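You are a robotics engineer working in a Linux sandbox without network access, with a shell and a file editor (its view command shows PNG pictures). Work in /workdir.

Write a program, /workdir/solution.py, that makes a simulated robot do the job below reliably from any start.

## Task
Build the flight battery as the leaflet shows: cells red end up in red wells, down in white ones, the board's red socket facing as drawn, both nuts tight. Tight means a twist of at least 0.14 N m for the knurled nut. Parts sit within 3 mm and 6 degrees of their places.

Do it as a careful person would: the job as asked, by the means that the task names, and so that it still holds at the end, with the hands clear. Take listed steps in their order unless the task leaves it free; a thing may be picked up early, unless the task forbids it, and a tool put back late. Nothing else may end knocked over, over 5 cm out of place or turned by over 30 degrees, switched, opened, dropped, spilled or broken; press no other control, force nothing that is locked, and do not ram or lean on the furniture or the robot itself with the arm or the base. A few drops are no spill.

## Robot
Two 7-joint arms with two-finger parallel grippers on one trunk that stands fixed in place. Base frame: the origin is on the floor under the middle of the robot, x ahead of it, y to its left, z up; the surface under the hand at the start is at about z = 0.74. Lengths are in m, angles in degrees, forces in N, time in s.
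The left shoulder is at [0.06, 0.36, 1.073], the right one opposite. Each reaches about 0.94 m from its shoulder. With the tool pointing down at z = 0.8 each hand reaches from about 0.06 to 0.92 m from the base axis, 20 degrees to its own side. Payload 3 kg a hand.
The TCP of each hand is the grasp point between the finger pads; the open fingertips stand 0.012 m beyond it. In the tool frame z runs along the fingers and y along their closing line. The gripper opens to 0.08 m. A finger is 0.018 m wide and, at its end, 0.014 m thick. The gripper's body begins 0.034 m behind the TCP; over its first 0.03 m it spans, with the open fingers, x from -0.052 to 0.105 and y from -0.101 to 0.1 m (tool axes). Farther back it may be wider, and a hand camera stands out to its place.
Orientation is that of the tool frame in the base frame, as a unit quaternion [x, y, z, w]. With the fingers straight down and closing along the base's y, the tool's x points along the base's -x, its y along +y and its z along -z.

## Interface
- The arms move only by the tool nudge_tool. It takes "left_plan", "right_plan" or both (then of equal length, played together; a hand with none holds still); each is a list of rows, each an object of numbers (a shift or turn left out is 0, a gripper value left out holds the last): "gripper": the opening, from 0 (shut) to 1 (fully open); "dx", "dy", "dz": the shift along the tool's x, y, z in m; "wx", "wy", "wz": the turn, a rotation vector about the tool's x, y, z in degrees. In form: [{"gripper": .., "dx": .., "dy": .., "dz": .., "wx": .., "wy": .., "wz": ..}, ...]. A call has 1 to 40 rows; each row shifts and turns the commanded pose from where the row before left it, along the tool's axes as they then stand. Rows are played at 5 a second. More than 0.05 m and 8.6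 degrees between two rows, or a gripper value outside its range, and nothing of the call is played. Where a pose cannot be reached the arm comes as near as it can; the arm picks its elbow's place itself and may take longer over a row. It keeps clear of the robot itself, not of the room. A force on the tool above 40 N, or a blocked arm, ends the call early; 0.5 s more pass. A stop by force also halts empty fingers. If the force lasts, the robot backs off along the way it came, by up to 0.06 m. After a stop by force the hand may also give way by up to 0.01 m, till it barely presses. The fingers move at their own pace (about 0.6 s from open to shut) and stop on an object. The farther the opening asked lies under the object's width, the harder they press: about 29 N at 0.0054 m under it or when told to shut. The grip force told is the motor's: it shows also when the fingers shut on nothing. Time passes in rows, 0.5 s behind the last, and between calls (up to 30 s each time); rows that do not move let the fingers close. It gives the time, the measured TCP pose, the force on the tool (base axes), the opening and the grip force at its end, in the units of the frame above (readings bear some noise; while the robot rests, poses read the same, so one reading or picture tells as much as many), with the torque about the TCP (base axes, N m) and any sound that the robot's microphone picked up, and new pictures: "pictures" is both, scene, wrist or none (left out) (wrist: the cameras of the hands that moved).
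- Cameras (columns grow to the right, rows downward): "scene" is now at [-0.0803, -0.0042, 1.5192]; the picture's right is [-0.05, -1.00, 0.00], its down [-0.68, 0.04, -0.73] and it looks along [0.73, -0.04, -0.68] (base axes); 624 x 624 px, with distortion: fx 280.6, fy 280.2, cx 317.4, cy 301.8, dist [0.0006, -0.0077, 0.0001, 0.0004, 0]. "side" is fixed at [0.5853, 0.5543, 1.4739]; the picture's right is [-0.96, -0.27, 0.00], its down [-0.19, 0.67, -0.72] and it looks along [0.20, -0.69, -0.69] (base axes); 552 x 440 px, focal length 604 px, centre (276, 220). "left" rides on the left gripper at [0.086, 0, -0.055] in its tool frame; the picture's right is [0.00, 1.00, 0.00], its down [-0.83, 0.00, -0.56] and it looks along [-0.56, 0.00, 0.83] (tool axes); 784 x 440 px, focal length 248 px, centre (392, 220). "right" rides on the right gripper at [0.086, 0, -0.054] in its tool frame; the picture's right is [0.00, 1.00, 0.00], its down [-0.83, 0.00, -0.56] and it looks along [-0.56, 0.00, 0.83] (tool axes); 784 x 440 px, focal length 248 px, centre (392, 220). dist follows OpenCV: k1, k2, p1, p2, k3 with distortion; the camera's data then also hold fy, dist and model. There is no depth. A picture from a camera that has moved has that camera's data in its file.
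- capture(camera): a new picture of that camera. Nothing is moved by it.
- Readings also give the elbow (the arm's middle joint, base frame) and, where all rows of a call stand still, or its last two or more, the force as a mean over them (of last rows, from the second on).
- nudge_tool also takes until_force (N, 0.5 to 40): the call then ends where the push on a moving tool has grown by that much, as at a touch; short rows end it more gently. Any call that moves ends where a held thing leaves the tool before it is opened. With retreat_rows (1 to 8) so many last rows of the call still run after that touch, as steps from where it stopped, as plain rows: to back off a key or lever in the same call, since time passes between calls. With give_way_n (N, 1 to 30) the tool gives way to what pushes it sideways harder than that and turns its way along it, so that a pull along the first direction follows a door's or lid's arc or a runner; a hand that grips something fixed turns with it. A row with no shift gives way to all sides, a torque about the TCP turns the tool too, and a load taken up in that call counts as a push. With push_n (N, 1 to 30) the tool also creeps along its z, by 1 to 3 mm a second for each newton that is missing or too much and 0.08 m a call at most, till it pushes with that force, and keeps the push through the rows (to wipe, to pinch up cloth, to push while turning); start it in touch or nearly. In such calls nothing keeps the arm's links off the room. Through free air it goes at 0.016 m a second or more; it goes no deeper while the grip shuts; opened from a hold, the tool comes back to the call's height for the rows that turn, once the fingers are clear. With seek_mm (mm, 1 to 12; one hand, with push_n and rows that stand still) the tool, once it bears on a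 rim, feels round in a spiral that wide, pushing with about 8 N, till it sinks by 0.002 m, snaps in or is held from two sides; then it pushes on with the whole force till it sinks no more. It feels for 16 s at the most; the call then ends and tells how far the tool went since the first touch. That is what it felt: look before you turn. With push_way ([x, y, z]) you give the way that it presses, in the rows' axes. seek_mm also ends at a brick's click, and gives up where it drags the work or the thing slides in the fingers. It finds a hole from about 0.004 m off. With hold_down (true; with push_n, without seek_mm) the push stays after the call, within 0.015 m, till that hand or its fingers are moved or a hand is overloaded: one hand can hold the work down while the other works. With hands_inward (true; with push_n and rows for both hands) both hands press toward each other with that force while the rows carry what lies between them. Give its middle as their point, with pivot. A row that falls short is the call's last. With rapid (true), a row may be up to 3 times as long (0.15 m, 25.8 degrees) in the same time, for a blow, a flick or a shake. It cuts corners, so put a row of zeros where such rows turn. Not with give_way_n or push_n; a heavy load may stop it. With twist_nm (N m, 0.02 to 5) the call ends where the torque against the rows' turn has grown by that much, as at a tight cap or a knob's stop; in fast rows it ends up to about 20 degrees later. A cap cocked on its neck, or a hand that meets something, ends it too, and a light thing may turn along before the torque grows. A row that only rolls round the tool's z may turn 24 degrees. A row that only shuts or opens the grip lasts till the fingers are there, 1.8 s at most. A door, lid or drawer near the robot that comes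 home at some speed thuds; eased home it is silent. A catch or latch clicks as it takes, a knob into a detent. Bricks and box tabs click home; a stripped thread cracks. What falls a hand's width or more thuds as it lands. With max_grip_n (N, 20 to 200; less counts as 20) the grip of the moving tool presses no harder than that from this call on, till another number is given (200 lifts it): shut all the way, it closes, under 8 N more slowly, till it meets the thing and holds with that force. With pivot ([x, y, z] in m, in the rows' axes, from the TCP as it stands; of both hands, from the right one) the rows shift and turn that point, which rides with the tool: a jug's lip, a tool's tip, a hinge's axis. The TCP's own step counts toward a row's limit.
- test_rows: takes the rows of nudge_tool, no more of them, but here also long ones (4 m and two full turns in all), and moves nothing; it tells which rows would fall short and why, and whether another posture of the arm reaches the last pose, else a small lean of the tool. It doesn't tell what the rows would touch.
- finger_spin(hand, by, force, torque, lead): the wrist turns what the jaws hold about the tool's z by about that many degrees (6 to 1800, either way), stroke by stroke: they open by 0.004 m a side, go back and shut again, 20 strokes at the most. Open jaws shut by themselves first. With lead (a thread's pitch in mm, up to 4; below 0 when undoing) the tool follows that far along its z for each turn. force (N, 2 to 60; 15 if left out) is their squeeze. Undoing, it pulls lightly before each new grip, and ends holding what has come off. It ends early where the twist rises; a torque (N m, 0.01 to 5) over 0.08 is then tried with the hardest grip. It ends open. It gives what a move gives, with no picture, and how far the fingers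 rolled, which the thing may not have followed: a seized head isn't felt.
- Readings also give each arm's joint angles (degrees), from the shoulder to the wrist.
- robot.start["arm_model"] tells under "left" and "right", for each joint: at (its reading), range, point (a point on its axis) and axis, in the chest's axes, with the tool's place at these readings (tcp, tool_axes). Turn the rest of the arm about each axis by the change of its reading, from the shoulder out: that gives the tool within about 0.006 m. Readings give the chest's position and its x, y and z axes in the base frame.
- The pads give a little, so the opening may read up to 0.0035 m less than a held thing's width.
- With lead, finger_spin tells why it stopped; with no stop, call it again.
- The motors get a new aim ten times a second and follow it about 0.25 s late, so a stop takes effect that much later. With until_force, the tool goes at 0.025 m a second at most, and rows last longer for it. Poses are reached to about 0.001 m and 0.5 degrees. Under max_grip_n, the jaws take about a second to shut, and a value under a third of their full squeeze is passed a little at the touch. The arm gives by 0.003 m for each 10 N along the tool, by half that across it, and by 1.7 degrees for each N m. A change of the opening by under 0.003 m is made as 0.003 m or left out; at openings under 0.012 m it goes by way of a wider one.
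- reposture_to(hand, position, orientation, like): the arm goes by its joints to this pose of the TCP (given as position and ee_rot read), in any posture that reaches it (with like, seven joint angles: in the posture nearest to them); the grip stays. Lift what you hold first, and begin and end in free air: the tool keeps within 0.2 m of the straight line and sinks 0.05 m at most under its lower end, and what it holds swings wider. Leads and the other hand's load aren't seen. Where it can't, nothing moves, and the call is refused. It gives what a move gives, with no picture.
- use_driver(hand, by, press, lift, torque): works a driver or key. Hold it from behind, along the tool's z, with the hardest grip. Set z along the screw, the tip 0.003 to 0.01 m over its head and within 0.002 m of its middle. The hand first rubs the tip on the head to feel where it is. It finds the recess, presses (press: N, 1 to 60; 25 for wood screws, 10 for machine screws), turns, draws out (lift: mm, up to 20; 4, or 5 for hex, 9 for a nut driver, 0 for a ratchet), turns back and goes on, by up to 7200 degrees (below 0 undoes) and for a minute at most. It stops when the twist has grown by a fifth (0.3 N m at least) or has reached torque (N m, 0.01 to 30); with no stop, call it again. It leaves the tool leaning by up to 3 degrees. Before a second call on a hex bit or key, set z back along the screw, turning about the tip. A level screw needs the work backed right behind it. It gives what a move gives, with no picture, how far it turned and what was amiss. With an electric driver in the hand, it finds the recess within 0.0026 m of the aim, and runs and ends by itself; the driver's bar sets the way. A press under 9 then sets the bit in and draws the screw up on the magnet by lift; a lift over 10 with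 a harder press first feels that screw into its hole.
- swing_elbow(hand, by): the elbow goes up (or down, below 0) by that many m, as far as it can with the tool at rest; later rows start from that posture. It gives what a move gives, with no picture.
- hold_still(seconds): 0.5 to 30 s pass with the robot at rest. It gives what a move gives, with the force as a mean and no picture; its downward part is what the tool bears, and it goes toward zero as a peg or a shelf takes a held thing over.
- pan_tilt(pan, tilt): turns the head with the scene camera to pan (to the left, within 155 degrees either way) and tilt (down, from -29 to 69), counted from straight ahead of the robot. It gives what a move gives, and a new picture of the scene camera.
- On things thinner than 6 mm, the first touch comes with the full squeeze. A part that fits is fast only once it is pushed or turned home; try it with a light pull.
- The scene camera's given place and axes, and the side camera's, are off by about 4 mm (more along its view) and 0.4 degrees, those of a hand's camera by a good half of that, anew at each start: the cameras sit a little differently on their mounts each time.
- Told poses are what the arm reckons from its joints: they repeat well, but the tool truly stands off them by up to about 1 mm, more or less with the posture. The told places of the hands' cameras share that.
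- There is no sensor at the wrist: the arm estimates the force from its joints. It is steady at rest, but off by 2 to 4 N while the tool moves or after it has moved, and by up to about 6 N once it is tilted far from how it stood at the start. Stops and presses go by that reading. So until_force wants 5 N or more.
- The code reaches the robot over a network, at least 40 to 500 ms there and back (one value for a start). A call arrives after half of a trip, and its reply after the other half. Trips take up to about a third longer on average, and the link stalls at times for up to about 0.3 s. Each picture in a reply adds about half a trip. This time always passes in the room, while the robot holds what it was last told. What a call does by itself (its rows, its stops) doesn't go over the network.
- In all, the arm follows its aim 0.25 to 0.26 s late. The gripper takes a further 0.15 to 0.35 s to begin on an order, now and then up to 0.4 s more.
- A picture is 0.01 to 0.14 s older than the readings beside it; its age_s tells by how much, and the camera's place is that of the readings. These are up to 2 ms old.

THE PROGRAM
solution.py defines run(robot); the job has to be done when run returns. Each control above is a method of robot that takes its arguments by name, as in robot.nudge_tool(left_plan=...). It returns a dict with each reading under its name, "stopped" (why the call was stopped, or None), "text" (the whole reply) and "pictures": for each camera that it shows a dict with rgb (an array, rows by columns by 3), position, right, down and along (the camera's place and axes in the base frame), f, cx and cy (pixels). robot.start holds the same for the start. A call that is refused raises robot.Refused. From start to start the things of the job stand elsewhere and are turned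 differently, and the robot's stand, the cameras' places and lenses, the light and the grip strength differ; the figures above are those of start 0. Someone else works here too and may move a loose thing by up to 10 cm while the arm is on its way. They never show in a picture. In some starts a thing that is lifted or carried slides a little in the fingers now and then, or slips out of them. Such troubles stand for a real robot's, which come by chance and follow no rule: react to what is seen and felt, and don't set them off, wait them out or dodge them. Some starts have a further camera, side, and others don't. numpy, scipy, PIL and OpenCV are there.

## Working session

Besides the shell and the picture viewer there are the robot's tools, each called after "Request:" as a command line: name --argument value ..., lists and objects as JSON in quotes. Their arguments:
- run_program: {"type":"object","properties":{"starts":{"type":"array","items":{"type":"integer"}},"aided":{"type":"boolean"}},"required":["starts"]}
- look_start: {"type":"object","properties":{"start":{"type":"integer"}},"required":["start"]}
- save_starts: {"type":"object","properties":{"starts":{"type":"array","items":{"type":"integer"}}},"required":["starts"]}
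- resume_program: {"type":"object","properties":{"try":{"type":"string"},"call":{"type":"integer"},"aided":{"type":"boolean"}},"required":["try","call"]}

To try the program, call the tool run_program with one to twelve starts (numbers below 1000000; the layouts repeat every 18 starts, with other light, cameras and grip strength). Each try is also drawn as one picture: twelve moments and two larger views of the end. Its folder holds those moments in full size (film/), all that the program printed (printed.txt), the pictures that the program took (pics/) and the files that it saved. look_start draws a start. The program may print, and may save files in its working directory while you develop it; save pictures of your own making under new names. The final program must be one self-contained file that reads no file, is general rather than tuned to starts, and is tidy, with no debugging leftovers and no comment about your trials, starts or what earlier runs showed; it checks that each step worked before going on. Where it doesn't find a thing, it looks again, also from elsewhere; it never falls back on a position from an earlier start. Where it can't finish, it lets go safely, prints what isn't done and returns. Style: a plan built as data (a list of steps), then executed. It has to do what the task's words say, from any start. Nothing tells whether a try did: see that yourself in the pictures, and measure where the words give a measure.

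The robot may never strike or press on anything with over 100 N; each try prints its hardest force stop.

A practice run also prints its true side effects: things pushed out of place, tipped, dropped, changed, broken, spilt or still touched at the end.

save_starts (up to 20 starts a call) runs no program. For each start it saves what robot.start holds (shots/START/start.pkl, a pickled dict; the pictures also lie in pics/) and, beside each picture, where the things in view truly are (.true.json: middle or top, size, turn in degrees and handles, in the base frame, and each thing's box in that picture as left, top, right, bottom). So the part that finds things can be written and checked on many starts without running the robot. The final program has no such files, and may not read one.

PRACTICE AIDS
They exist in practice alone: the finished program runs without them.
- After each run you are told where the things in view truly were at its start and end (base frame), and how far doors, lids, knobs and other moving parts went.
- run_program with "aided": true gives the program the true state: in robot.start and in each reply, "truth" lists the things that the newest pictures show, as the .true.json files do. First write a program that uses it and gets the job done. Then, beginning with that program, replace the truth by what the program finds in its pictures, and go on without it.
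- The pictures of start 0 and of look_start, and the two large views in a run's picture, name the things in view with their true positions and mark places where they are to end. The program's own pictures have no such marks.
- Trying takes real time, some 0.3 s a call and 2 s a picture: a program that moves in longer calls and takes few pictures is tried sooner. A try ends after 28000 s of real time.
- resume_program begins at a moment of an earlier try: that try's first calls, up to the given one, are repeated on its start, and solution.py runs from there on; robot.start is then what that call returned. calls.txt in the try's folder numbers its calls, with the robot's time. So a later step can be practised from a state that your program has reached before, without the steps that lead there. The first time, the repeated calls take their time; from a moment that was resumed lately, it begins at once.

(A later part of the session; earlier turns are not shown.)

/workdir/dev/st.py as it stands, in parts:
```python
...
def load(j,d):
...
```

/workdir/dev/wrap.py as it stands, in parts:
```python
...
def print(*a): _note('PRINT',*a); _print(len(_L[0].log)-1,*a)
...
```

Request:
run_program --starts '[84,85,86,87,88,89,90,91,92,93,94,95]' --aided true

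```text
start 84: the program ran to its end; ended at 1310 s after 519 calls; force stops 0; side effects: none; picture: runs/030_start84/film.png
truly, at the start (base frame, m): pack base middle [0.603, -0.043, 0.78], turned -93.0 degrees; flight cell middle [0.663, 0.146, 0.776], turned -66.0 degrees; flight cell middle [0.679, 0.108, 0.776], turned -16.0 degrees; flight cell middle [0.701, 0.163, 0.776], turned 34.0 degrees; flight cell middle [0.718, 0.125, 0.776], turned 84.0 degrees; flight cell middle [0.739, 0.18, 0.776], turned 134.0 degrees; flight cell middle [0.756, 0.141, 0.776], turned -176.0 degrees; cell spacer middle [0.842, -0.338, 0.746], turned -89.0 degrees; contact board middle [0.782, -0.087, 0.748], turned -81.0 degrees; knurled nut middle [0.589, -0.287, 0.746], turned -150.0 degrees; knurled nut middle [0.674, -0.29, 0.746], turned 126.0 degrees; receiver middle [0.72, -0.525, 0.767], turned -90.0 degrees; cell holder middle [0.709, 0.144, 0.748], turned -66.0 degrees; card holder middle [0.72, -0.525, 0.747], turned -90.0 degrees
truly, at the end (base frame, m): pack base middle [0.605, -0.044, 0.78], turned -92.0 degrees; flight cell middle [0.589, -0.02, 0.777], turned -53.0 degrees; flight cell middle [0.588, -0.043, 0.777], turned -34.0 degrees; flight cell middle [0.587, -0.067, 0.777], turned 48.0 degrees; flight cell middle [0.623, -0.045, 0.777], turned 9.0 degrees; flight cell middle [0.624, -0.021, 0.777], turned 102.0 degrees; flight cell middle [0.622, -0.069, 0.777], turned -156.0 degrees; cell spacer middle [0.605, -0.044, 0.805], turned -92.0 degrees; contact board middle [0.605, -0.045, 0.82], turned -92.0 degrees; knurled nut middle [0.604, -0.092, 0.82], turned -108.0 degrees; knurled nut middle [0.607, 0.004, 0.82],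 turned 0.0 degrees; receiver middle [0.72, -0.525, 0.767], turned -90.0 degrees; card holder middle [0.72, -0.525, 0.747], turned -90.0 degrees; timer cover middle [0.725, -0.7, 0.78], turned -90.0 degrees
92 spacer: the spacer slipped out of the right hand
110 spacer: the spacer slipped out of the right hand
127 spacer: the spacer slipped out of the right hand
144 spacer: the spacer slipped out of the right hand
171 screw nut 1 on: the fingers missed the nut
189 screw nut 1 on: the nut slipped out of the right hand
208 screw nut 1 on: the nut slipped out of the right hand
226 screw nut 1 on: the nut slipped out of the right hand
519 The flight battery is built.

start 85: the program ran to its end; ended at 927 s after 396 calls; force stops 0; side effects: none; picture: runs/030_start85/film.png
truly, at the start (base frame, m): 
truly, at the end (base frame, m): pack base middle [0.717, -0.089, 0.78], turned 89.0 degrees; flight cell middle [0.735, -0.114, 0.777], turned -141.0 degrees; flight cell middle [0.735, -0.09, 0.777], turned 14.0 degrees; flight cell middle [0.735, -0.065, 0.777], turned -34.0 degrees; flight cell middle [0.7, -0.089, 0.777], turned 81.0 degrees; flight cell middle [0.699, -0.113, 0.777], turned 88.0 degrees; flight cell middle [0.701, -0.065, 0.777], turned -141.0 degrees; cell spacer middle [0.717, -0.089, 0.805], turned -91.0 degrees; contact board middle [0.717, -0.089, 0.82], turned 89.0 degrees; knurled nut middle [0.718, -0.041, 0.82], turned 147.0 degrees; knurled nut middle [0.716, -0.137, 0.82], turned -67.0 degrees; receiver middle [0.72, -0.475, 0.767], turned -90.0 degrees; card holder middle [0.72, -0.475, 0.747], turned -90.0 degrees; timer cover middle [0.725, -0.65, 0.78], turned -90.0 degrees; cell holder middle [0.726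, 0.205, 0.748], turned -80.0 degrees
44 cell red end up in the well at (0, 17.5): the cell slipped out of the left hand
117 spacer: the spacer slipped out of the right hand
147 board: the board slipped out of the right hand
165 board: the board slipped out of the right hand
219 screw nut 2 on: the nut slipped out of the right hand
396 The flight battery is built.

start 86: the program ran to its end; ended at 731 s after 270 calls; force stops 0; side effects: pack nut2 on the floor; picture: runs/030_start86/film.png
truly, at the start (base frame, m): 
truly, at the end (base frame, m): pack base middle [0.628, -0.011, 0.78], turned -88.0 degrees; flight cell middle [0.61, 0.012, 0.777], turned -139.0 degrees; flight cell middle [0.611, -0.011, 0.777], turned -104.0 degrees; flight cell middle [0.611, -0.036, 0.777], turned -126.0 degrees; flight cell middle [0.646, -0.011, 0.777], turned -5.0 degrees; flight cell middle [0.645, 0.013, 0.777], turned 77.0 degrees; flight cell middle [0.647, -0.035, 0.777], turned -93.0 degrees; cell spacer middle [0.629, -0.011, 0.806], turned -88.0 degrees; contact board middle [0.628, -0.011, 0.82], turned -88.0 degrees; knurled nut middle [0.627, 0.037, 0.82], turned -157.0 degrees; knurled nut middle [0.469, -0.077, 0.006], turned -143.0 degrees; receiver middle [0.72, -0.525, 0.767], turned -90.0 degrees; card holder middle [0.72, -0.525, 0.747], turned -90.0 degrees; timer cover middle [0.725, -0.7, 0.78], turned -90.0 degrees
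159 screw nut 2 on: the nut slipped out of the right hand
176 screw nut 2 on: the nut slipped out of the right hand
193 screw nut 2 on: the nut slipped out of the right hand
210 screw nut 2 on: the nut slipped out of the right hand
227 screw nut 2 on: the nut slipped out of the right hand
241 screw nut 2 on: the nut is not where it was
254 screw nut 2 on: the nut is not where it was
267 screw nut 2 on: the nut is not where it was
270 Not done: screw nut 2 on; tighten nut 1; tighten nut 2; hands clear

start 87: the program ran to its end; ended at 563 s after 173 calls; force stops 0; side effects: pack cell1 on the floor; picture: runs/030_start87/film.png
truly, at the start (base frame, m): 
truly, at the end (base frame, m): pack base middle [0.63, 0.076, 0.78], turned 90.0 degrees; flight cell middle [0.534, 0.136, 0.009], turned -85.0 degrees; flight cell middle [0.648, 0.075, 0.777], turned -78.0 degrees; flight cell middle [0.647, 0.052, 0.777], turned -29.0 degrees; flight cell middle [0.648, 0.1, 0.777], turned -22.0 degrees; flight cell middle [0.613, 0.052, 0.777], turned 73.0 degrees; flight cell middle [0.613, 0.076, 0.777], turned 123.0 degrees; cell spacer middle [0.826, -0.012, 0.746], turned 164.0 degrees; contact board middle [0.719, -0.218, 0.748], turned -89.0 degrees; knurled nut middle [0.63, -0.068, 0.746], turned -65.0 degrees; knurled nut middle [0.577, -0.169, 0.746], turned -35.0 degrees; receiver middle [0.72, -0.425, 0.767], turned -90.0 degrees; timer cover middle [0.725, -0.6, 0.78], turned -90.0 degrees; card holder middle [0.72, -0.425, 0.747], turned -90.0 degrees; cell holder middle [0.738, 0.214, 0.748], turned -97.0 degrees
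22 cell red end up in the well at (-24, -17.5): the cell slipped out of the left hand
53 cell red end up in the well at (24, -17.5): the cell slipped out of the left hand
110 cell red end down in the well at (24, 17.5): there is no such part that can be taken
122 cell red end down in the well at (24, 17.5): there is no such part that can be taken
130 cell red end down in the well at (24, 17.5): there is no such part that can be taken
139 cell red end down in the well at (24, 17.5): there is no such part that can be taken
147 cell red end down in the well at (24, 17.5): there is no such part that can be taken
156 cell red end down in the well at (24, 17.5): there is no such part that can be taken
164 cell red end down in the well at (24, 17.5): there is no such part that can be taken
173 cell red end down in the well at (24, 17.5): there is no such part that can be taken
173 Not done: cell red end down in the well at (24, 17.5); spacer; board; screw nut 1 on; screw nut 2 on; tighten nut 1; tighten nut 2; hands clear

start 88: the program ran to its end; ended at 138 s after 40 calls; force stops 6, the hardest at 40 N; side effects: none; picture: runs/030_start88/film.png
truly, at the start (base frame, m): pack base middle [0.601, -0.149, 0.78], turned -82.0 degrees; flight cell middle [0.591, 0.095, 0.776], turned -15.0 degrees; flight cell middle [0.632, 0.084, 0.776], turned 35.0 degrees; flight cell middle [0.602, 0.135, 0.776], turned 85.0 degrees; flight cell middle [0.642, 0.125, 0.776], turned 135.0 degrees; flight cell middle [0.612, 0.176, 0.776], turned -175.0 degrees; flight cell middle [0.653, 0.165, 0.776], turned -125.0 degrees; cell spacer middle [0.903, -0.156, 0.746], turned -63.0 degrees; contact board middle [0.665, -0.035, 0.748], turned 120.0 degrees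; knurled nut middle [0.759, -0.258, 0.746], turned -71.0 degrees; knurled nut middle [0.75, -0.208, 0.746], turned -42.0 degrees; cell holder middle [0.622, 0.13, 0.748], turned -15.0 degrees
truly, at the end (base frame, m): pack base middle [0.601, -0.149, 0.78], turned -82.0 degrees; flight cell middle [0.591, 0.095, 0.776], turned -15.0 degrees; flight cell middle [0.632, 0.084, 0.776], turned 35.0 degrees; flight cell middle [0.602, 0.135, 0.776], turned 85.0 degrees; flight cell middle [0.642, 0.125, 0.776], turned 135.0 degrees; flight cell middle [0.612, 0.176, 0.776], turned -175.0 degrees; flight cell middle [0.653, 0.165, 0.776], turned -125.0 degrees; cell spacer middle [0.903, -0.156, 0.746], turned -63.0 degrees; contact board middle [0.665, -0.035, 0.748], turned 120.0 degrees; knurled nut middle [0.759, -0.258, 0.746], turned -71.0 degrees; knurled nut middle [0.75, -0.208, 0.746], turned -42.0 degrees
4 find the parts: the left arm was stopped: stopped in row 6 (left hand): the force on the tool passed its limit at 40 N (the readings are from after the stop); the commanded pose is now the measured one
9 find the parts: the left arm was stopped: stopped in row 6 (left hand): the force on the tool passed its limit at 40 N (the readings are from after the stop); the commanded pose is now the measured one
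14 find the parts: the left arm was stopped: stopped in row 6 (left hand): the force on the tool passed its limit at 40 N (the readings are from after the stop); the commanded pose is now the measured one
19 find the parts: the left arm was stopped: stopped in row 6 (left hand): the force on the tool passed its limit at 40 N (the readings are from after the stop); the commanded pose is now the measured one
24 find the parts: the left arm fell short
29 find the parts: the left arm was stopped: stopped in row 6 (left hand): the force on the tool passed its limit at 40 N (the readings are from after the stop); the commanded pose is now the measured one
34 find the parts: the left arm fell short
39 find the parts: the left arm was stopped: stopped in row 6 (left hand): the force on the tool passed its limit at 40 N (the readings are from after the stop); the commanded pose is now the measured one
40 Not done: find the parts; set up the base; cell red end up in the well at (-24, -17.5); cell red end up in the well at (24, -17.5); cell red end up in the well at (0, 17.5); cell red end down in the well at (0, -17.5); cell red end down in the well at (-24, 17.5); cell red end down in the well at (24, 17.5); spacer; board; screw nut 1 on; screw nut 2 on; tighten nut 1; tighten nut 2; hands clear

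start 89: the program ran to its end; ended at 999 s after 397 calls; force stops 0; side effects: none; picture: runs/030_start89/film.png
truly, at the start (base frame, m): pack base middle [0.81, 0.132, 0.78], turned -87.0 degrees; flight cell middle [0.612, 0.29, 0.772], turned -128.0 degrees; flight cell middle [0.759, 0.314, 0.776], turned -45.0 degrees; flight cell middle [0.804, 0.353, 0.776], turned 5.0 degrees; flight cell middle [0.801, 0.311, 0.776], turned 55.0 degrees; flight cell middle [0.846, 0.349, 0.776], turned 105.0 degrees; flight cell middle [0.842, 0.307, 0.776], turned 155.0 degrees; cell spacer middle [0.639, 0.172, 0.746], turned -104.0 degrees; contact board middle [0.653, -0.016, 0.748], turned -90.0 degrees; knurled nut middle [0.681, -0.175, 0.746], turned -77.0 degrees; knurled nut middle [0.653, -0.216, 0.746], turned -175.0 degrees; cell holder middle [0.802, 0.332, 0.748], turned -95.0 degrees; receiver middle [0.72, -0.325, 0.767], turned -90.0 degrees; card holder middle [0.72, -0.325, 0.747], turned -90.0 degrees
truly, at the end (base frame, m): pack base middle [0.762, -0.004, 0.78], turned -80.0 degrees; flight cell middle [0.741, 0.016, 0.777], turned -160.0 degrees; flight cell middle [0.745, -0.007, 0.777], turned -80.0 degrees; flight cell middle [0.749, -0.031, 0.777], turned 61.0 degrees; flight cell middle [0.779, -0.002, 0.777], turned 6.0 degrees; flight cell middle [0.775, 0.022, 0.777], turned 87.0 degrees; flight cell middle [0.783, -0.025, 0.777], turned -80.0 degrees; cell spacer middle [0.762, -0.005, 0.805], turned -80.0 degrees; contact board middle [0.762, -0.005, 0.82], turned -80.0 degrees; knurled nut middle [0.77, -0.052, 0.82], turned -23.0 degrees; knurled nut middle [0.754, 0.043, 0.82], turned -1.0 degrees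; timer cover middle [0.725, -0.5, 0.78], turned -90.0 degrees; receiver middle [0.72, -0.325, 0.767], turned -90.0 degrees; card holder middle [0.72, -0.325, 0.747], turned -90.0 degrees; cell holder middle [0.802, 0.332, 0.748], turned -95.0 degrees; lap timer leaflet middle [1.014, -0.5, 0.873], turned -90.0 degrees
84 cell red end down in the well at (24, 17.5): the right hand can't put the cell in as it holds it
128 board: the board slipped out of the right hand
145 board: the board slipped out of the right hand
213 screw nut 2 on: the nut slipped out of the right hand
397 The flight battery is built.

start 90: the program ran to its end; ended at 895 s after 375 calls; force stops 0; side effects: none; picture: runs/030_start90/film.png
truly, at the start (base frame, m): 
truly, at the end (base frame, m): pack base middle [0.597, 0.212, 0.78], turned 94.0 degrees; flight cell middle [0.616, 0.19, 0.777], turned -138.0 degrees; flight cell middle [0.582, 0.187, 0.777], turned -88.0 degrees; flight cell middle [0.58, 0.211, 0.777], turned 54.0 degrees; flight cell middle [0.578, 0.235, 0.777], turned -58.0 degrees; flight cell middle [0.615, 0.213, 0.777], turned 107.0 degrees; flight cell middle [0.613, 0.238, 0.777], turned -159.0 degrees; cell spacer middle [0.597, 0.212, 0.805], turned -86.0 degrees; contact board middle [0.597, 0.212, 0.82], turned 94.0 degrees; knurled nut middle [0.594, 0.26, 0.82], turned -147.0 degrees; knurled nut middle [0.6, 0.164, 0.82], turned 146.0 degrees; receiver middle [0.72, -0.425, 0.767], turned -90.0 degrees; timer cover middle [0.725, -0.6, 0.78], turned -90.0 degrees; card holder middle [0.72, -0.425, 0.747], turned -90.0 degrees
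68 cell red end down in the well at (-24, 17.5): the cell slipped out of the left hand
142 screw nut 1 on: the nut slipped out of the left hand
159 screw nut 1 on: the nut slipped out of the left hand
375 The flight battery is built.

start 91: the program ran to its end; ended at 1060 s after 416 calls; force stops 0; side effects: none; picture: runs/030_start91/film.png
truly, at the start (base frame, m): pack base middle [0.584, -0.148, 0.78], turned -87.0 degrees; flight cell middle [0.592, 0.131, 0.772], turned -107.0 degrees; flight cell middle [0.727, 0.078, 0.776], turned -35.0 degrees; flight cell middle [0.765, 0.123, 0.776], turned 15.0 degrees; flight cell middle [0.769, 0.081, 0.776], turned 65.0 degrees; flight cell middle [0.807, 0.127, 0.776], turned 115.0 degrees; flight cell middle [0.81, 0.085, 0.776], turned 165.0 degrees; cell spacer middle [0.817, -0.363, 0.746], turned -118.0 degrees; contact board middle [0.754, -0.176, 0.748], turned -100.0 degrees; knurled nut middle [0.673, -0.404, 0.746], turned -98.0 degrees; knurled nut middle [0.651, -0.14, 0.746], turned -93.0 degrees; cell holder middle [0.767, 0.102, 0.748], turned -85.0 degrees
truly, at the end (base frame, m): pack base middle [0.625, 0.0, 0.78], turned -85.0 degrees; flight cell middle [0.605, 0.023, 0.777], turned -118.0 degrees; flight cell middle [0.608, -0.001, 0.777], turned -61.0 degrees; flight cell middle [0.61, -0.025, 0.777], turned -25.0 degrees; flight cell middle [0.642, 0.002, 0.777], turned 11.0 degrees; flight cell middle [0.64, 0.026, 0.777], turned 91.0 degrees; flight cell middle [0.645, -0.022, 0.777], turned -91.0 degrees; cell spacer middle [0.625, 0.0, 0.805], turned -85.0 degrees; contact board middle [0.625, 0.0, 0.82], turned -85.0 degrees; knurled nut middle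 [0.629, -0.048, 0.82], turned -45.0 degrees; knurled nut middle [0.621, 0.048, 0.82], turned 151.0 degrees; receiver middle [0.72, -0.525, 0.767], turned -90.0 degrees; card holder middle [0.72, -0.525, 0.747], turned -90.0 degrees; timer cover middle [0.725, -0.7, 0.78], turned -90.0 degrees
98 spacer: the spacer slipped out of the right hand
118 spacer: the spacer slipped out of the right hand
131 spacer: the spacer is not where it was
144 spacer: there is no such part that can be taken
157 spacer: there is no such part that can be taken
176 spacer: the spacer slipped out of the right hand
416 The flight battery is built.

start 92: the program ran to its end; ended at 819 s after 370 calls; force stops 0; side effects: none; picture: runs/030_start92/film.png
truly, at the start (base frame, m): pack base middle [0.631, -0.038, 0.78], turned 138.0 degrees; flight cell middle [0.752, 0.134, 0.776], turned -69.0 degrees; flight cell middle [0.767, 0.095, 0.776], turned -19.0 degrees; flight cell middle [0.791, 0.15, 0.776], turned 31.0 degrees; flight cell middle [0.806, 0.11, 0.776], turned 81.0 degrees; flight cell middle [0.83, 0.165, 0.776], turned 131.0 degrees; flight cell middle [0.846, 0.126, 0.776], turned -179.0 degrees; cell spacer middle [0.797, -0.016, 0.746], turned -96.0 degrees; contact board middle [0.737, -0.311, 0.748], turned 10.0 degrees; knurled nut middle [0.631, -0.238, 0.746], turned -96.0 degrees; knurled nut middle [0.579, -0.236, 0.746], turned -33.0 degrees; receiver middle [0.72, -0.525, 0.767], turned -90.0 degrees; cell holder middle [0.799, 0.13, 0.748], turned -69.0 degrees; card holder middle [0.72, -0.525, 0.747], turned -90.0 degrees
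truly, at the end (base frame, m): pack base middle [0.626, 0.002, 0.78], turned 95.0 degrees; flight cell middle [0.641, 0.027, 0.777], turned -95.0 degrees; flight cell middle [0.644, 0.003, 0.777], turned -22.0 degrees; flight cell middle [0.646, -0.021, 0.777], turned 66.0 degrees; flight cell middle [0.609, 0.0, 0.777], turned 12.0 degrees; flight cell middle [0.611, -0.024, 0.777], turned 77.0 degrees; flight cell middle [0.607, 0.024, 0.777], turned -86.0 degrees; cell spacer middle [0.627, 0.001, 0.806], turned -84.0 degrees; contact board middle [0.626, 0.002, 0.82], turned 95.0 degrees; knurled nut middle [0.622, 0.049, 0.82], turned -34.0 degrees; knurled nut middle [0.631, -0.046, 0.82], turned -137.0 degrees; receiver middle [0.72, -0.525, 0.767], turned -90.0 degrees; card holder middle [0.72, -0.525, 0.747], turned -90.0 degrees; timer cover middle [0.725, -0.7, 0.78], turned -90.0 degrees
56 cell red end down in the well at (0, -17.5): the cell slipped out of the left hand
127 board: the board slipped out of the right hand
192 screw nut 2 on: the nut slipped out of the right hand
370 The flight battery is built.

start 93: the program ran to its end; ended at 830 s after 320 calls; force stops 0; side effects: none; picture: runs/030_start93/film.png
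truly, at the start (base frame, m): pack base middle [0.787, -0.146, 0.78], turned 11.0 degrees; flight cell middle [0.559, 0.038, 0.772], turned 50.0 degrees; flight cell middle [0.744, 0.13, 0.776], turned -53.0 degrees; flight cell middle [0.795, 0.162, 0.776], turned -3.0 degrees; flight cell middle [0.785, 0.121, 0.776], turned 47.0 degrees; flight cell middle [0.835, 0.152, 0.776], turned 97.0 degrees; flight cell middle [0.826, 0.111, 0.776], turned 147.0 degrees; cell spacer middle [0.813, -0.314, 0.746], turned 125.0 degrees; contact board middle [0.734, 0.022, 0.748], turned -169.0 degrees; knurled nut middle [0.617, -0.195, 0.746], turned -105.0 degrees; knurled nut middle [0.66, -0.261, 0.746], turned 164.0 degrees; cell holder middle [0.79, 0.141, 0.748], turned -103.0 degrees
truly, at the end (base frame, m): pack base middle [0.584, -0.058, 0.78], turned 91.0 degrees; flight cell middle [0.601, -0.081, 0.777], turned 50.0 degrees; flight cell middle [0.601, -0.057, 0.777], turned -82.0 degrees; flight cell middle [0.6, -0.033, 0.777], turned -32.0 degrees; flight cell middle [0.566, -0.058, 0.777], turned 1.0 degrees; flight cell middle [0.566, -0.082, 0.777], turned 66.0 degrees; flight cell middle [0.566, -0.034, 0.777], turned -66.0 degrees; cell spacer middle [0.584, -0.058, 0.806], turned 91.0 degrees; contact board middle [0.584, -0.057, 0.82], turned 91.0 degrees; knurled nut middle [0.634, -0.204, 0.75], turned -106.0 degrees; knurled nut middle [0.622, -0.192, 0.75], turned -148.0 degrees; receiver middle [0.72, -0.525, 0.767], turned -90.0 degrees; card holder middle [0.72, -0.525, 0.747], turned -90.0 degrees; timer cover middle [0.725, -0.7, 0.78], turned -90.0 degrees
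99 spacer: the spacer slipped out of the right hand
116 spacer: the spacer slipped out of the right hand
132 spacer: the fingers missed the spacer
150 spacer: the spacer slipped out of the right hand
168 board: the board slipped out of the left hand
186 board: the board slipped out of the right hand
216 screw nut 1 on: the nut slipped out of the right hand
231 screw nut 1 on: the nut is not where it was
244 screw nut 1 on: the nut is not where it was
260 screw nut 1 on: the nut is not where it was
277 screw nut 1 on: the nut slipped out of the right hand
291 screw nut 1 on: the nut is not where it was
304 screw nut 1 on: the nut is not where it was
317 screw nut 1 on: there is no such part that can be taken
320 Not done: screw nut 1 on; screw nut 2 on; tighten nut 1; tighten nut 2; hands clear

start 94: the program ran to its end; ended at 1045 s after 410 calls; force stops 0; side effects: none; picture: runs/030_start94/film.png
truly, at the start (base frame, m): pack base middle [0.644, 0.171, 0.78], turned 28.0 degrees; flight cell middle [0.667, 0.014, 0.776], turned -107.0 degrees; flight cell middle [0.655, -0.027, 0.776], turned -57.0 degrees; flight cell middle [0.707, 0.001, 0.776], turned -7.0 degrees; flight cell middle [0.695, -0.039, 0.776], turned 43.0 degrees; flight cell middle [0.747, -0.011, 0.776], turned 93.0 degrees; flight cell middle [0.735, -0.051, 0.776], turned 143.0 degrees; cell spacer middle [0.725, -0.193, 0.746], turned -104.0 degrees; contact board middle [0.681, -0.38, 0.748], turned 21.0 degrees; knurled nut middle [0.627, -0.192, 0.746], turned -16.0 degrees; knurled nut middle [0.619, -0.288, 0.746], turned -63.0 degrees; receiver middle [0.72, -0.525, 0.767], turned -90.0 degrees; card holder middle [0.72, -0.525, 0.747], turned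 -90.0 degrees; cell holder middle [0.701, -0.019, 0.748], turned -107.0 degrees; flight battery leaflet middle [0.942, 0.019, 0.873], turned -92.0 degrees
truly, at the end (base frame, m): pack base middle [0.603, 0.135, 0.78], turned 79.0 degrees; flight cell middle [0.616, 0.108, 0.777], turned -148.0 degrees; flight cell middle [0.621, 0.131, 0.777], turned -86.0 degrees; flight cell middle [0.625, 0.155, 0.777], turned 45.0 degrees; flight cell middle [0.591, 0.162, 0.777], turned -160.0 degrees; flight cell middle [0.582, 0.115, 0.777], turned 96.0 degrees; flight cell middle [0.586, 0.138, 0.777], turned 144.0 degrees; cell spacer middle [0.603, 0.135, 0.805], turned -101.0 degrees; contact board middle [0.603, 0.135, 0.82], turned 79.0 degrees; knurled nut middle [0.594, 0.088, 0.82], turned 131.0 degrees; knurled nut middle [0.613, 0.182, 0.82], turned -23.0 degrees; receiver middle [0.72, -0.525, 0.767], turned -90.0 degrees; card holder middle [0.72, -0.525, 0.747], turned -90.0 degrees; timer cover middle [0.725, -0.7, 0.78], turned -90.0 degrees
44 cell red end up in the well at (0, 17.5): the cell slipped out of the left hand
61 cell red end up in the well at (0, 17.5): the cell slipped out of the left hand
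147 board: the board slipped out of the right hand
176 screw nut 1 on: the nut slipped out of the right hand
194 screw nut 1 on: the nut slipped out of the right hand
410 The flight battery is built.

start 95: the program ran to its end; ended at 1080 s after 412 calls; force stops 0; side effects: none; picture: runs/030_start95/film.png
truly, at the start (base frame, m): pack base middle [0.814, 0.15, 0.78], turned 12.0 degrees; flight cell middle [0.758, 0.33, 0.776], turned -78.0 degrees; flight cell middle [0.767, 0.289, 0.776], turned -28.0 degrees; flight cell middle [0.799, 0.339, 0.776], turned 22.0 degrees; flight cell middle [0.808, 0.298, 0.776], turned 72.0 degrees; flight cell middle [0.84, 0.347, 0.776], turned 122.0 degrees; flight cell middle [0.849, 0.306, 0.776], turned 172.0 degrees; cell spacer middle [0.606, 0.167, 0.746], turned 178.0 degrees; contact board middle [0.716, -0.091, 0.748], turned -92.0 degrees; knurled nut middle [0.616, -0.022, 0.746], turned -167.0 degrees; knurled nut middle [0.709, -0.003, 0.746], turned 145.0 degrees; cell holder middle [0.804, 0.318, 0.748], turned -78.0 degrees
truly, at the end (base frame, m): pack base middle [0.715, 0.121, 0.78], turned 79.0 degrees; flight cell middle [0.736, 0.141, 0.777], turned -136.0 degrees; flight cell middle [0.732, 0.118, 0.777], turned -85.0 degrees; flight cell middle [0.727, 0.094, 0.777], turned -46.0 degrees; flight cell middle [0.698, 0.125, 0.777], turned -1.0 degrees; flight cell middle [0.693, 0.101, 0.777], turned 66.0 degrees; flight cell middle [0.703, 0.148, 0.777], turned -130.0 degrees; cell spacer middle [0.715, 0.121, 0.805], turned 79.0 degrees; contact board middle [0.715, 0.121, 0.82], turned 79.0 degrees; knurled nut middle [0.724, 0.168, 0.82], turned -155.0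 degrees; knurled nut middle [0.705, 0.074, 0.82], turned -55.0 degrees; timer cover middle [0.725, -0.5, 0.78], turned -90.0 degrees; receiver middle [0.72, -0.325, 0.767], turned -90.0 degrees; card holder middle [0.72, -0.325, 0.747], turned -90.0 degrees; cell holder middle [0.804, 0.318, 0.748], turned -78.0 degrees; lap timer leaflet middle [1.014, -0.5, 0.873], turned -90.0 degrees
86 cell red end down in the well at (24, 17.5): the right hand can't put the cell in as it holds it
140 screw nut 1 on: the nut slipped out of the left hand
157 screw nut 1 on: the nut slipped out of the left hand
174 screw nut 1 on: the nut slipped out of the left hand
192 screw nut 1 on: the nut slipped out of the left hand
236 screw nut 2 on: the fingers missed the nut
412 The flight battery is built.
```

```bash
cd /workdir/dev && python3 t38.py 030 | sed 's/array//' | cut -c1-170; python3 - <<'E'
import pickle,numpy as np
L=pickle.load(open('../runs/030_start88/log.pkl','rb'))
for i,e in enumerate(L[:10]): print(i,e['call'],e['left_position'],e['left_joint angles'],e['left_elbow'],e['left_contact_force'],e['right_position'],(e.get('stopped') or '')[:30])
E
```

```text
84 92 art spacer at [ 842. -339.  800.] -> unseen | 
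84 110 art spacer at [ 782. -264.  835.] -> (([ 782., -261.,  746.]), 'tilt', 0, 'd 3') | 
84 127 art spacer at [ 702. -165.  838.] -> (([ 700., -162.,  746.]), 'tilt', 0, 'd 4') | 
84 144 art spacer at [603. -44. 850.] -> (([604., -43., 806.]), 'tilt', 0, 'd 1') | 
84 189 art nut at [ 595. -357.  855.] -> unseen | 
84 208 art nut at [ 666. -263.  870.] -> (([ 667., -261.,  746.]), 'tilt', 0, 'd 2') | 
84 226 art nut at [ 646. -173.  870.] -> (([ 646., -169.,  746.]), 'tilt', 0, 'd 4') | 
85 44 NAT cell at [624.  47. 863.] -> (([622.,  45., 772.]), 'tilt', 0, 'd 3') | 
85 117 art spacer at [633. -11. 840.] -> (([629., -14., 754.]), 'tilt', 13, 'd 5') | 
85 147 art board at [ 607. -330.  816.] -> (([ 607., -328.,  748.]), 'tilt', 0, 'd 2') | 
85 165 NAT board at [718. -92. 854.] -> (([720., -91., 820.]), 'tilt', 0, 'd 2') | 
85 219 art nut at [562. -45. 823.] -> (([562., -45., 746.]), 'tilt', 0, 'd 0') | 
86 159 art nut at [ 636. -259.  820.] -> (([ 636., -259.,  746.]), 'tilt', 0, 'd 0') | 
86 176 art nut at [ 635. -258.  810.] -> (([ 634., -259.,  746.]), 'tilt', 0, 'd 1') | 
86 193 art nut at [ 632. -137.  835.] -> (([ 632., -134.,  746.]), 'tilt', 0, 'd 3') | 
86 210 art nut at [549. -96. 830.] -> (([549., -97., 746.]), 'tilt', 0, 'd 1') | 
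86 227 art nut at [468. -78. 830.] -> (([469., -77.,   6.]), 'tilt', 0, 'd 1') |  the nut is not where it was
87 22 NAT cell at [591. 117. 870.] -> (([534., 136.,   9.]), 'tilt', 90, 'd 60') | 
87 53 NAT cell at [714. 168. 846.] -> unseen | 
89 128 art board at [618.  -6. 835.] -> (([622.,  -6., 748.]), 'tilt', 0, 'd 4') | 
89 145 art board at [544.  -4. 831.] -> (([542.,  -4., 748.]), 'tilt', 0, 'd 2') | 
89 213 art nut at [ 720. -117.  827.] -> (([ 720., -116.,  746.]), 'tilt', 0, 'd 1') | 
90 68 NAT cell at [653.  78. 833.] -> unseen | 
90 142 art nut at [631.  84. 828.] -> (([631.,  83., 746.]), 'tilt', 0, 'd 1') | 
90 159 art nut at [603.  53. 834.] -> (([603.,  53., 746.]), 'tilt', 0, 'd 0') | 
91 98 art spacer at [ 745. -224.  837.] -> (([ 746., -222.,  756.]), 'tilt', 11, 'd 2') | 
91 118 art spacer at [665. -69. 841.] -> (([656., -56., 779.]), 'tilt', 63, 'd 16') |  the spacer is not where it was
91 176 art spacer at [645. -69. 850.] -> (([656., -52., 774.]), 'tilt', 68, 'd 20') | 
92 56 NAT cell at [748.  78. 840.] -> unseen | 
92 127 art board at [ 737. -312.  819.] -> unseen | 
92 192 art nut at [ 629. -177.  870.] -> (([ 630., -176.,  746.]), 'tilt', 0, 'd 1') | 
93 99 art spacer at [ 742. -234.  836.] -> (([ 741., -233.,  746.]), 'tilt', 0, 'd 2') | 
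93 116 art spacer at [ 668. -152.  838.] -> (([ 671., -148.,  746.]), 'tilt', 0, 'd 6') |  the fingers missed the spacer
93 150 art spacer at [559. -58. 849.] -> (([583., -58., 806.]), 'tilt', 0, 'd 24') | 
93 168 NAT board at [734.  23. 825.] -> (([736.,  22., 748.]), 'tilt', 0, 'd 2') | 
93 186 art board at [737.  22. 830.] -> unseen | 
93 216 NAT nut at [ 607. -192.  812.] -> (([ 634., -204.,  750.]), 'tilt', 90, 'd 30') |  the nut is not where it was
93 277 art nut at [ 629. -197.  827.] -> (([ 622., -192.,  750.]), 'tilt', 90, 'd 9') |  the nut is not where it was
94 44 NAT cell at [695. -40. 853.] -> unseen | 
94 61 NAT cell at [695. -38. 874.] -> (([692., -62., 761.]), 'tilt', 113, 'd 24') | 
94 147 art board at [ 664. -256.  835.] -> (([ 659., -255.,  756.]), 'tilt', 8, 'd 6') | 
94 176 art nut at [ 625. -161.  815.] -> (([ 625., -162.,  746.]), 'tilt', 0, 'd 1') | 
94 194 art nut at [618.  24. 840.] -> (([618.,  23., 746.]), 'tilt', 0, 'd 1') | 
95 140 art nut at [631.  35. 829.] -> (([630.,  35., 746.]), 'tilt', 0, 'd 1') | 
95 157 art nut at [604.  42. 817.] -> (([601.,  42., 746.]), 'tilt', 0, 'd 3') | 
95 174 art nut at [602.  43. 796.] -> unseen | 
95 192 art nut at [721.  72. 849.] -> (([721.,  72., 825.]), 'tilt', 0, 'd 0') | 
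0 start [0.4893, 0.1636, 1.0811] [17.2, -13.4, 7.0, 131.9, 1.8, 61.4, 23.2] [0.063, 0.3492, 1.3991] [0.0, 0.0, 0.0] [0.5987, -0.3451, 1.1052] 
1 nudge_tool [0.5298, 0.1999, 1.0803] [14.4, -13.8, 5.0, 135.2, -2.6, 49.1, 21.1] [0.0621, 0.3519, 1.399] [-0.2, 0.0, -0.2] [0.5298, -0.2002, 1.0799] 
2 nudge_tool [0.7, 0.18, 1.0795] [12.8, 17.4, 3.8, 95.3, -3.1, 62.4, 17.7] [0.2279, 0.316, 1.3502] [0.4, -0.8, -0.1] [0.6998, -0.1812, 1.081] 
3 nudge_tool [0.5802, 0.3197, 1.0707] [5.4, -4.3, -1.0, 123.8, 0.2, 60.4, 3.9] [0.1181, 0.356, 1.394] [1.0, 0.8, -0.7] [0.5797, -0.3189, 1.07] 
4 nudge_tool [0.6357, 0.4496, 1.0704] [-1.4, 6.1, -7.6, 110.9, 0.5, 63.2, -9.2] [0.175, 0.374, 1.3781] [0.0, 0.4, 0.3] [0.5797, -0.3189, 1.07] stopped in row 6 (left hand): 
5 nudge_tool [0.6355, 0.4492, 1.0701] [-1.4, 6.1, -7.6, 110.9, 0.6, 63.3, -9.4] [0.175, 0.374, 1.3781] [0.0, 0.4, -1.9] [0.6399, -0.46, 1.0699] 
6 nudge_tool [0.5292, 0.2004, 1.0819] [10.9, -14.1, 8.4, 135.1, -1.0, 49.4, 19.7] [0.0599, 0.3479, 1.399] [0.4, 0.8, 1.0] [0.5296, -0.2, 1.0805] 
7 nudge_tool [0.7002, 0.1798, 1.0802] [9.7, 17.5, 7.3, 95.1, -4.1, 62.6, 18.2] [0.229, 0.3199, 1.3501] [0.0, 0.1, -0.6] [0.7001, -0.18, 1.0807] 
8 nudge_tool [0.5795, 0.3197, 1.0699] [2.1, -4.4, 2.4, 123.9, 0.0, 60.4, 4.6] [0.1181, 0.354, 1.394] [0.0, -0.9, 0.0] [0.5798, -0.3201, 1.0697] 
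9 nudge_tool [0.6362, 0.449, 1.0704] [-4.6, 6.1, -4.3, 111.0, 0.3, 62.9, -8.9] [0.1748, 0.3752, 1.378] [0.0, 0.3, 0.5] [0.58, -0.3198, 1.0697] stopped in row 6 (left hand): 
```

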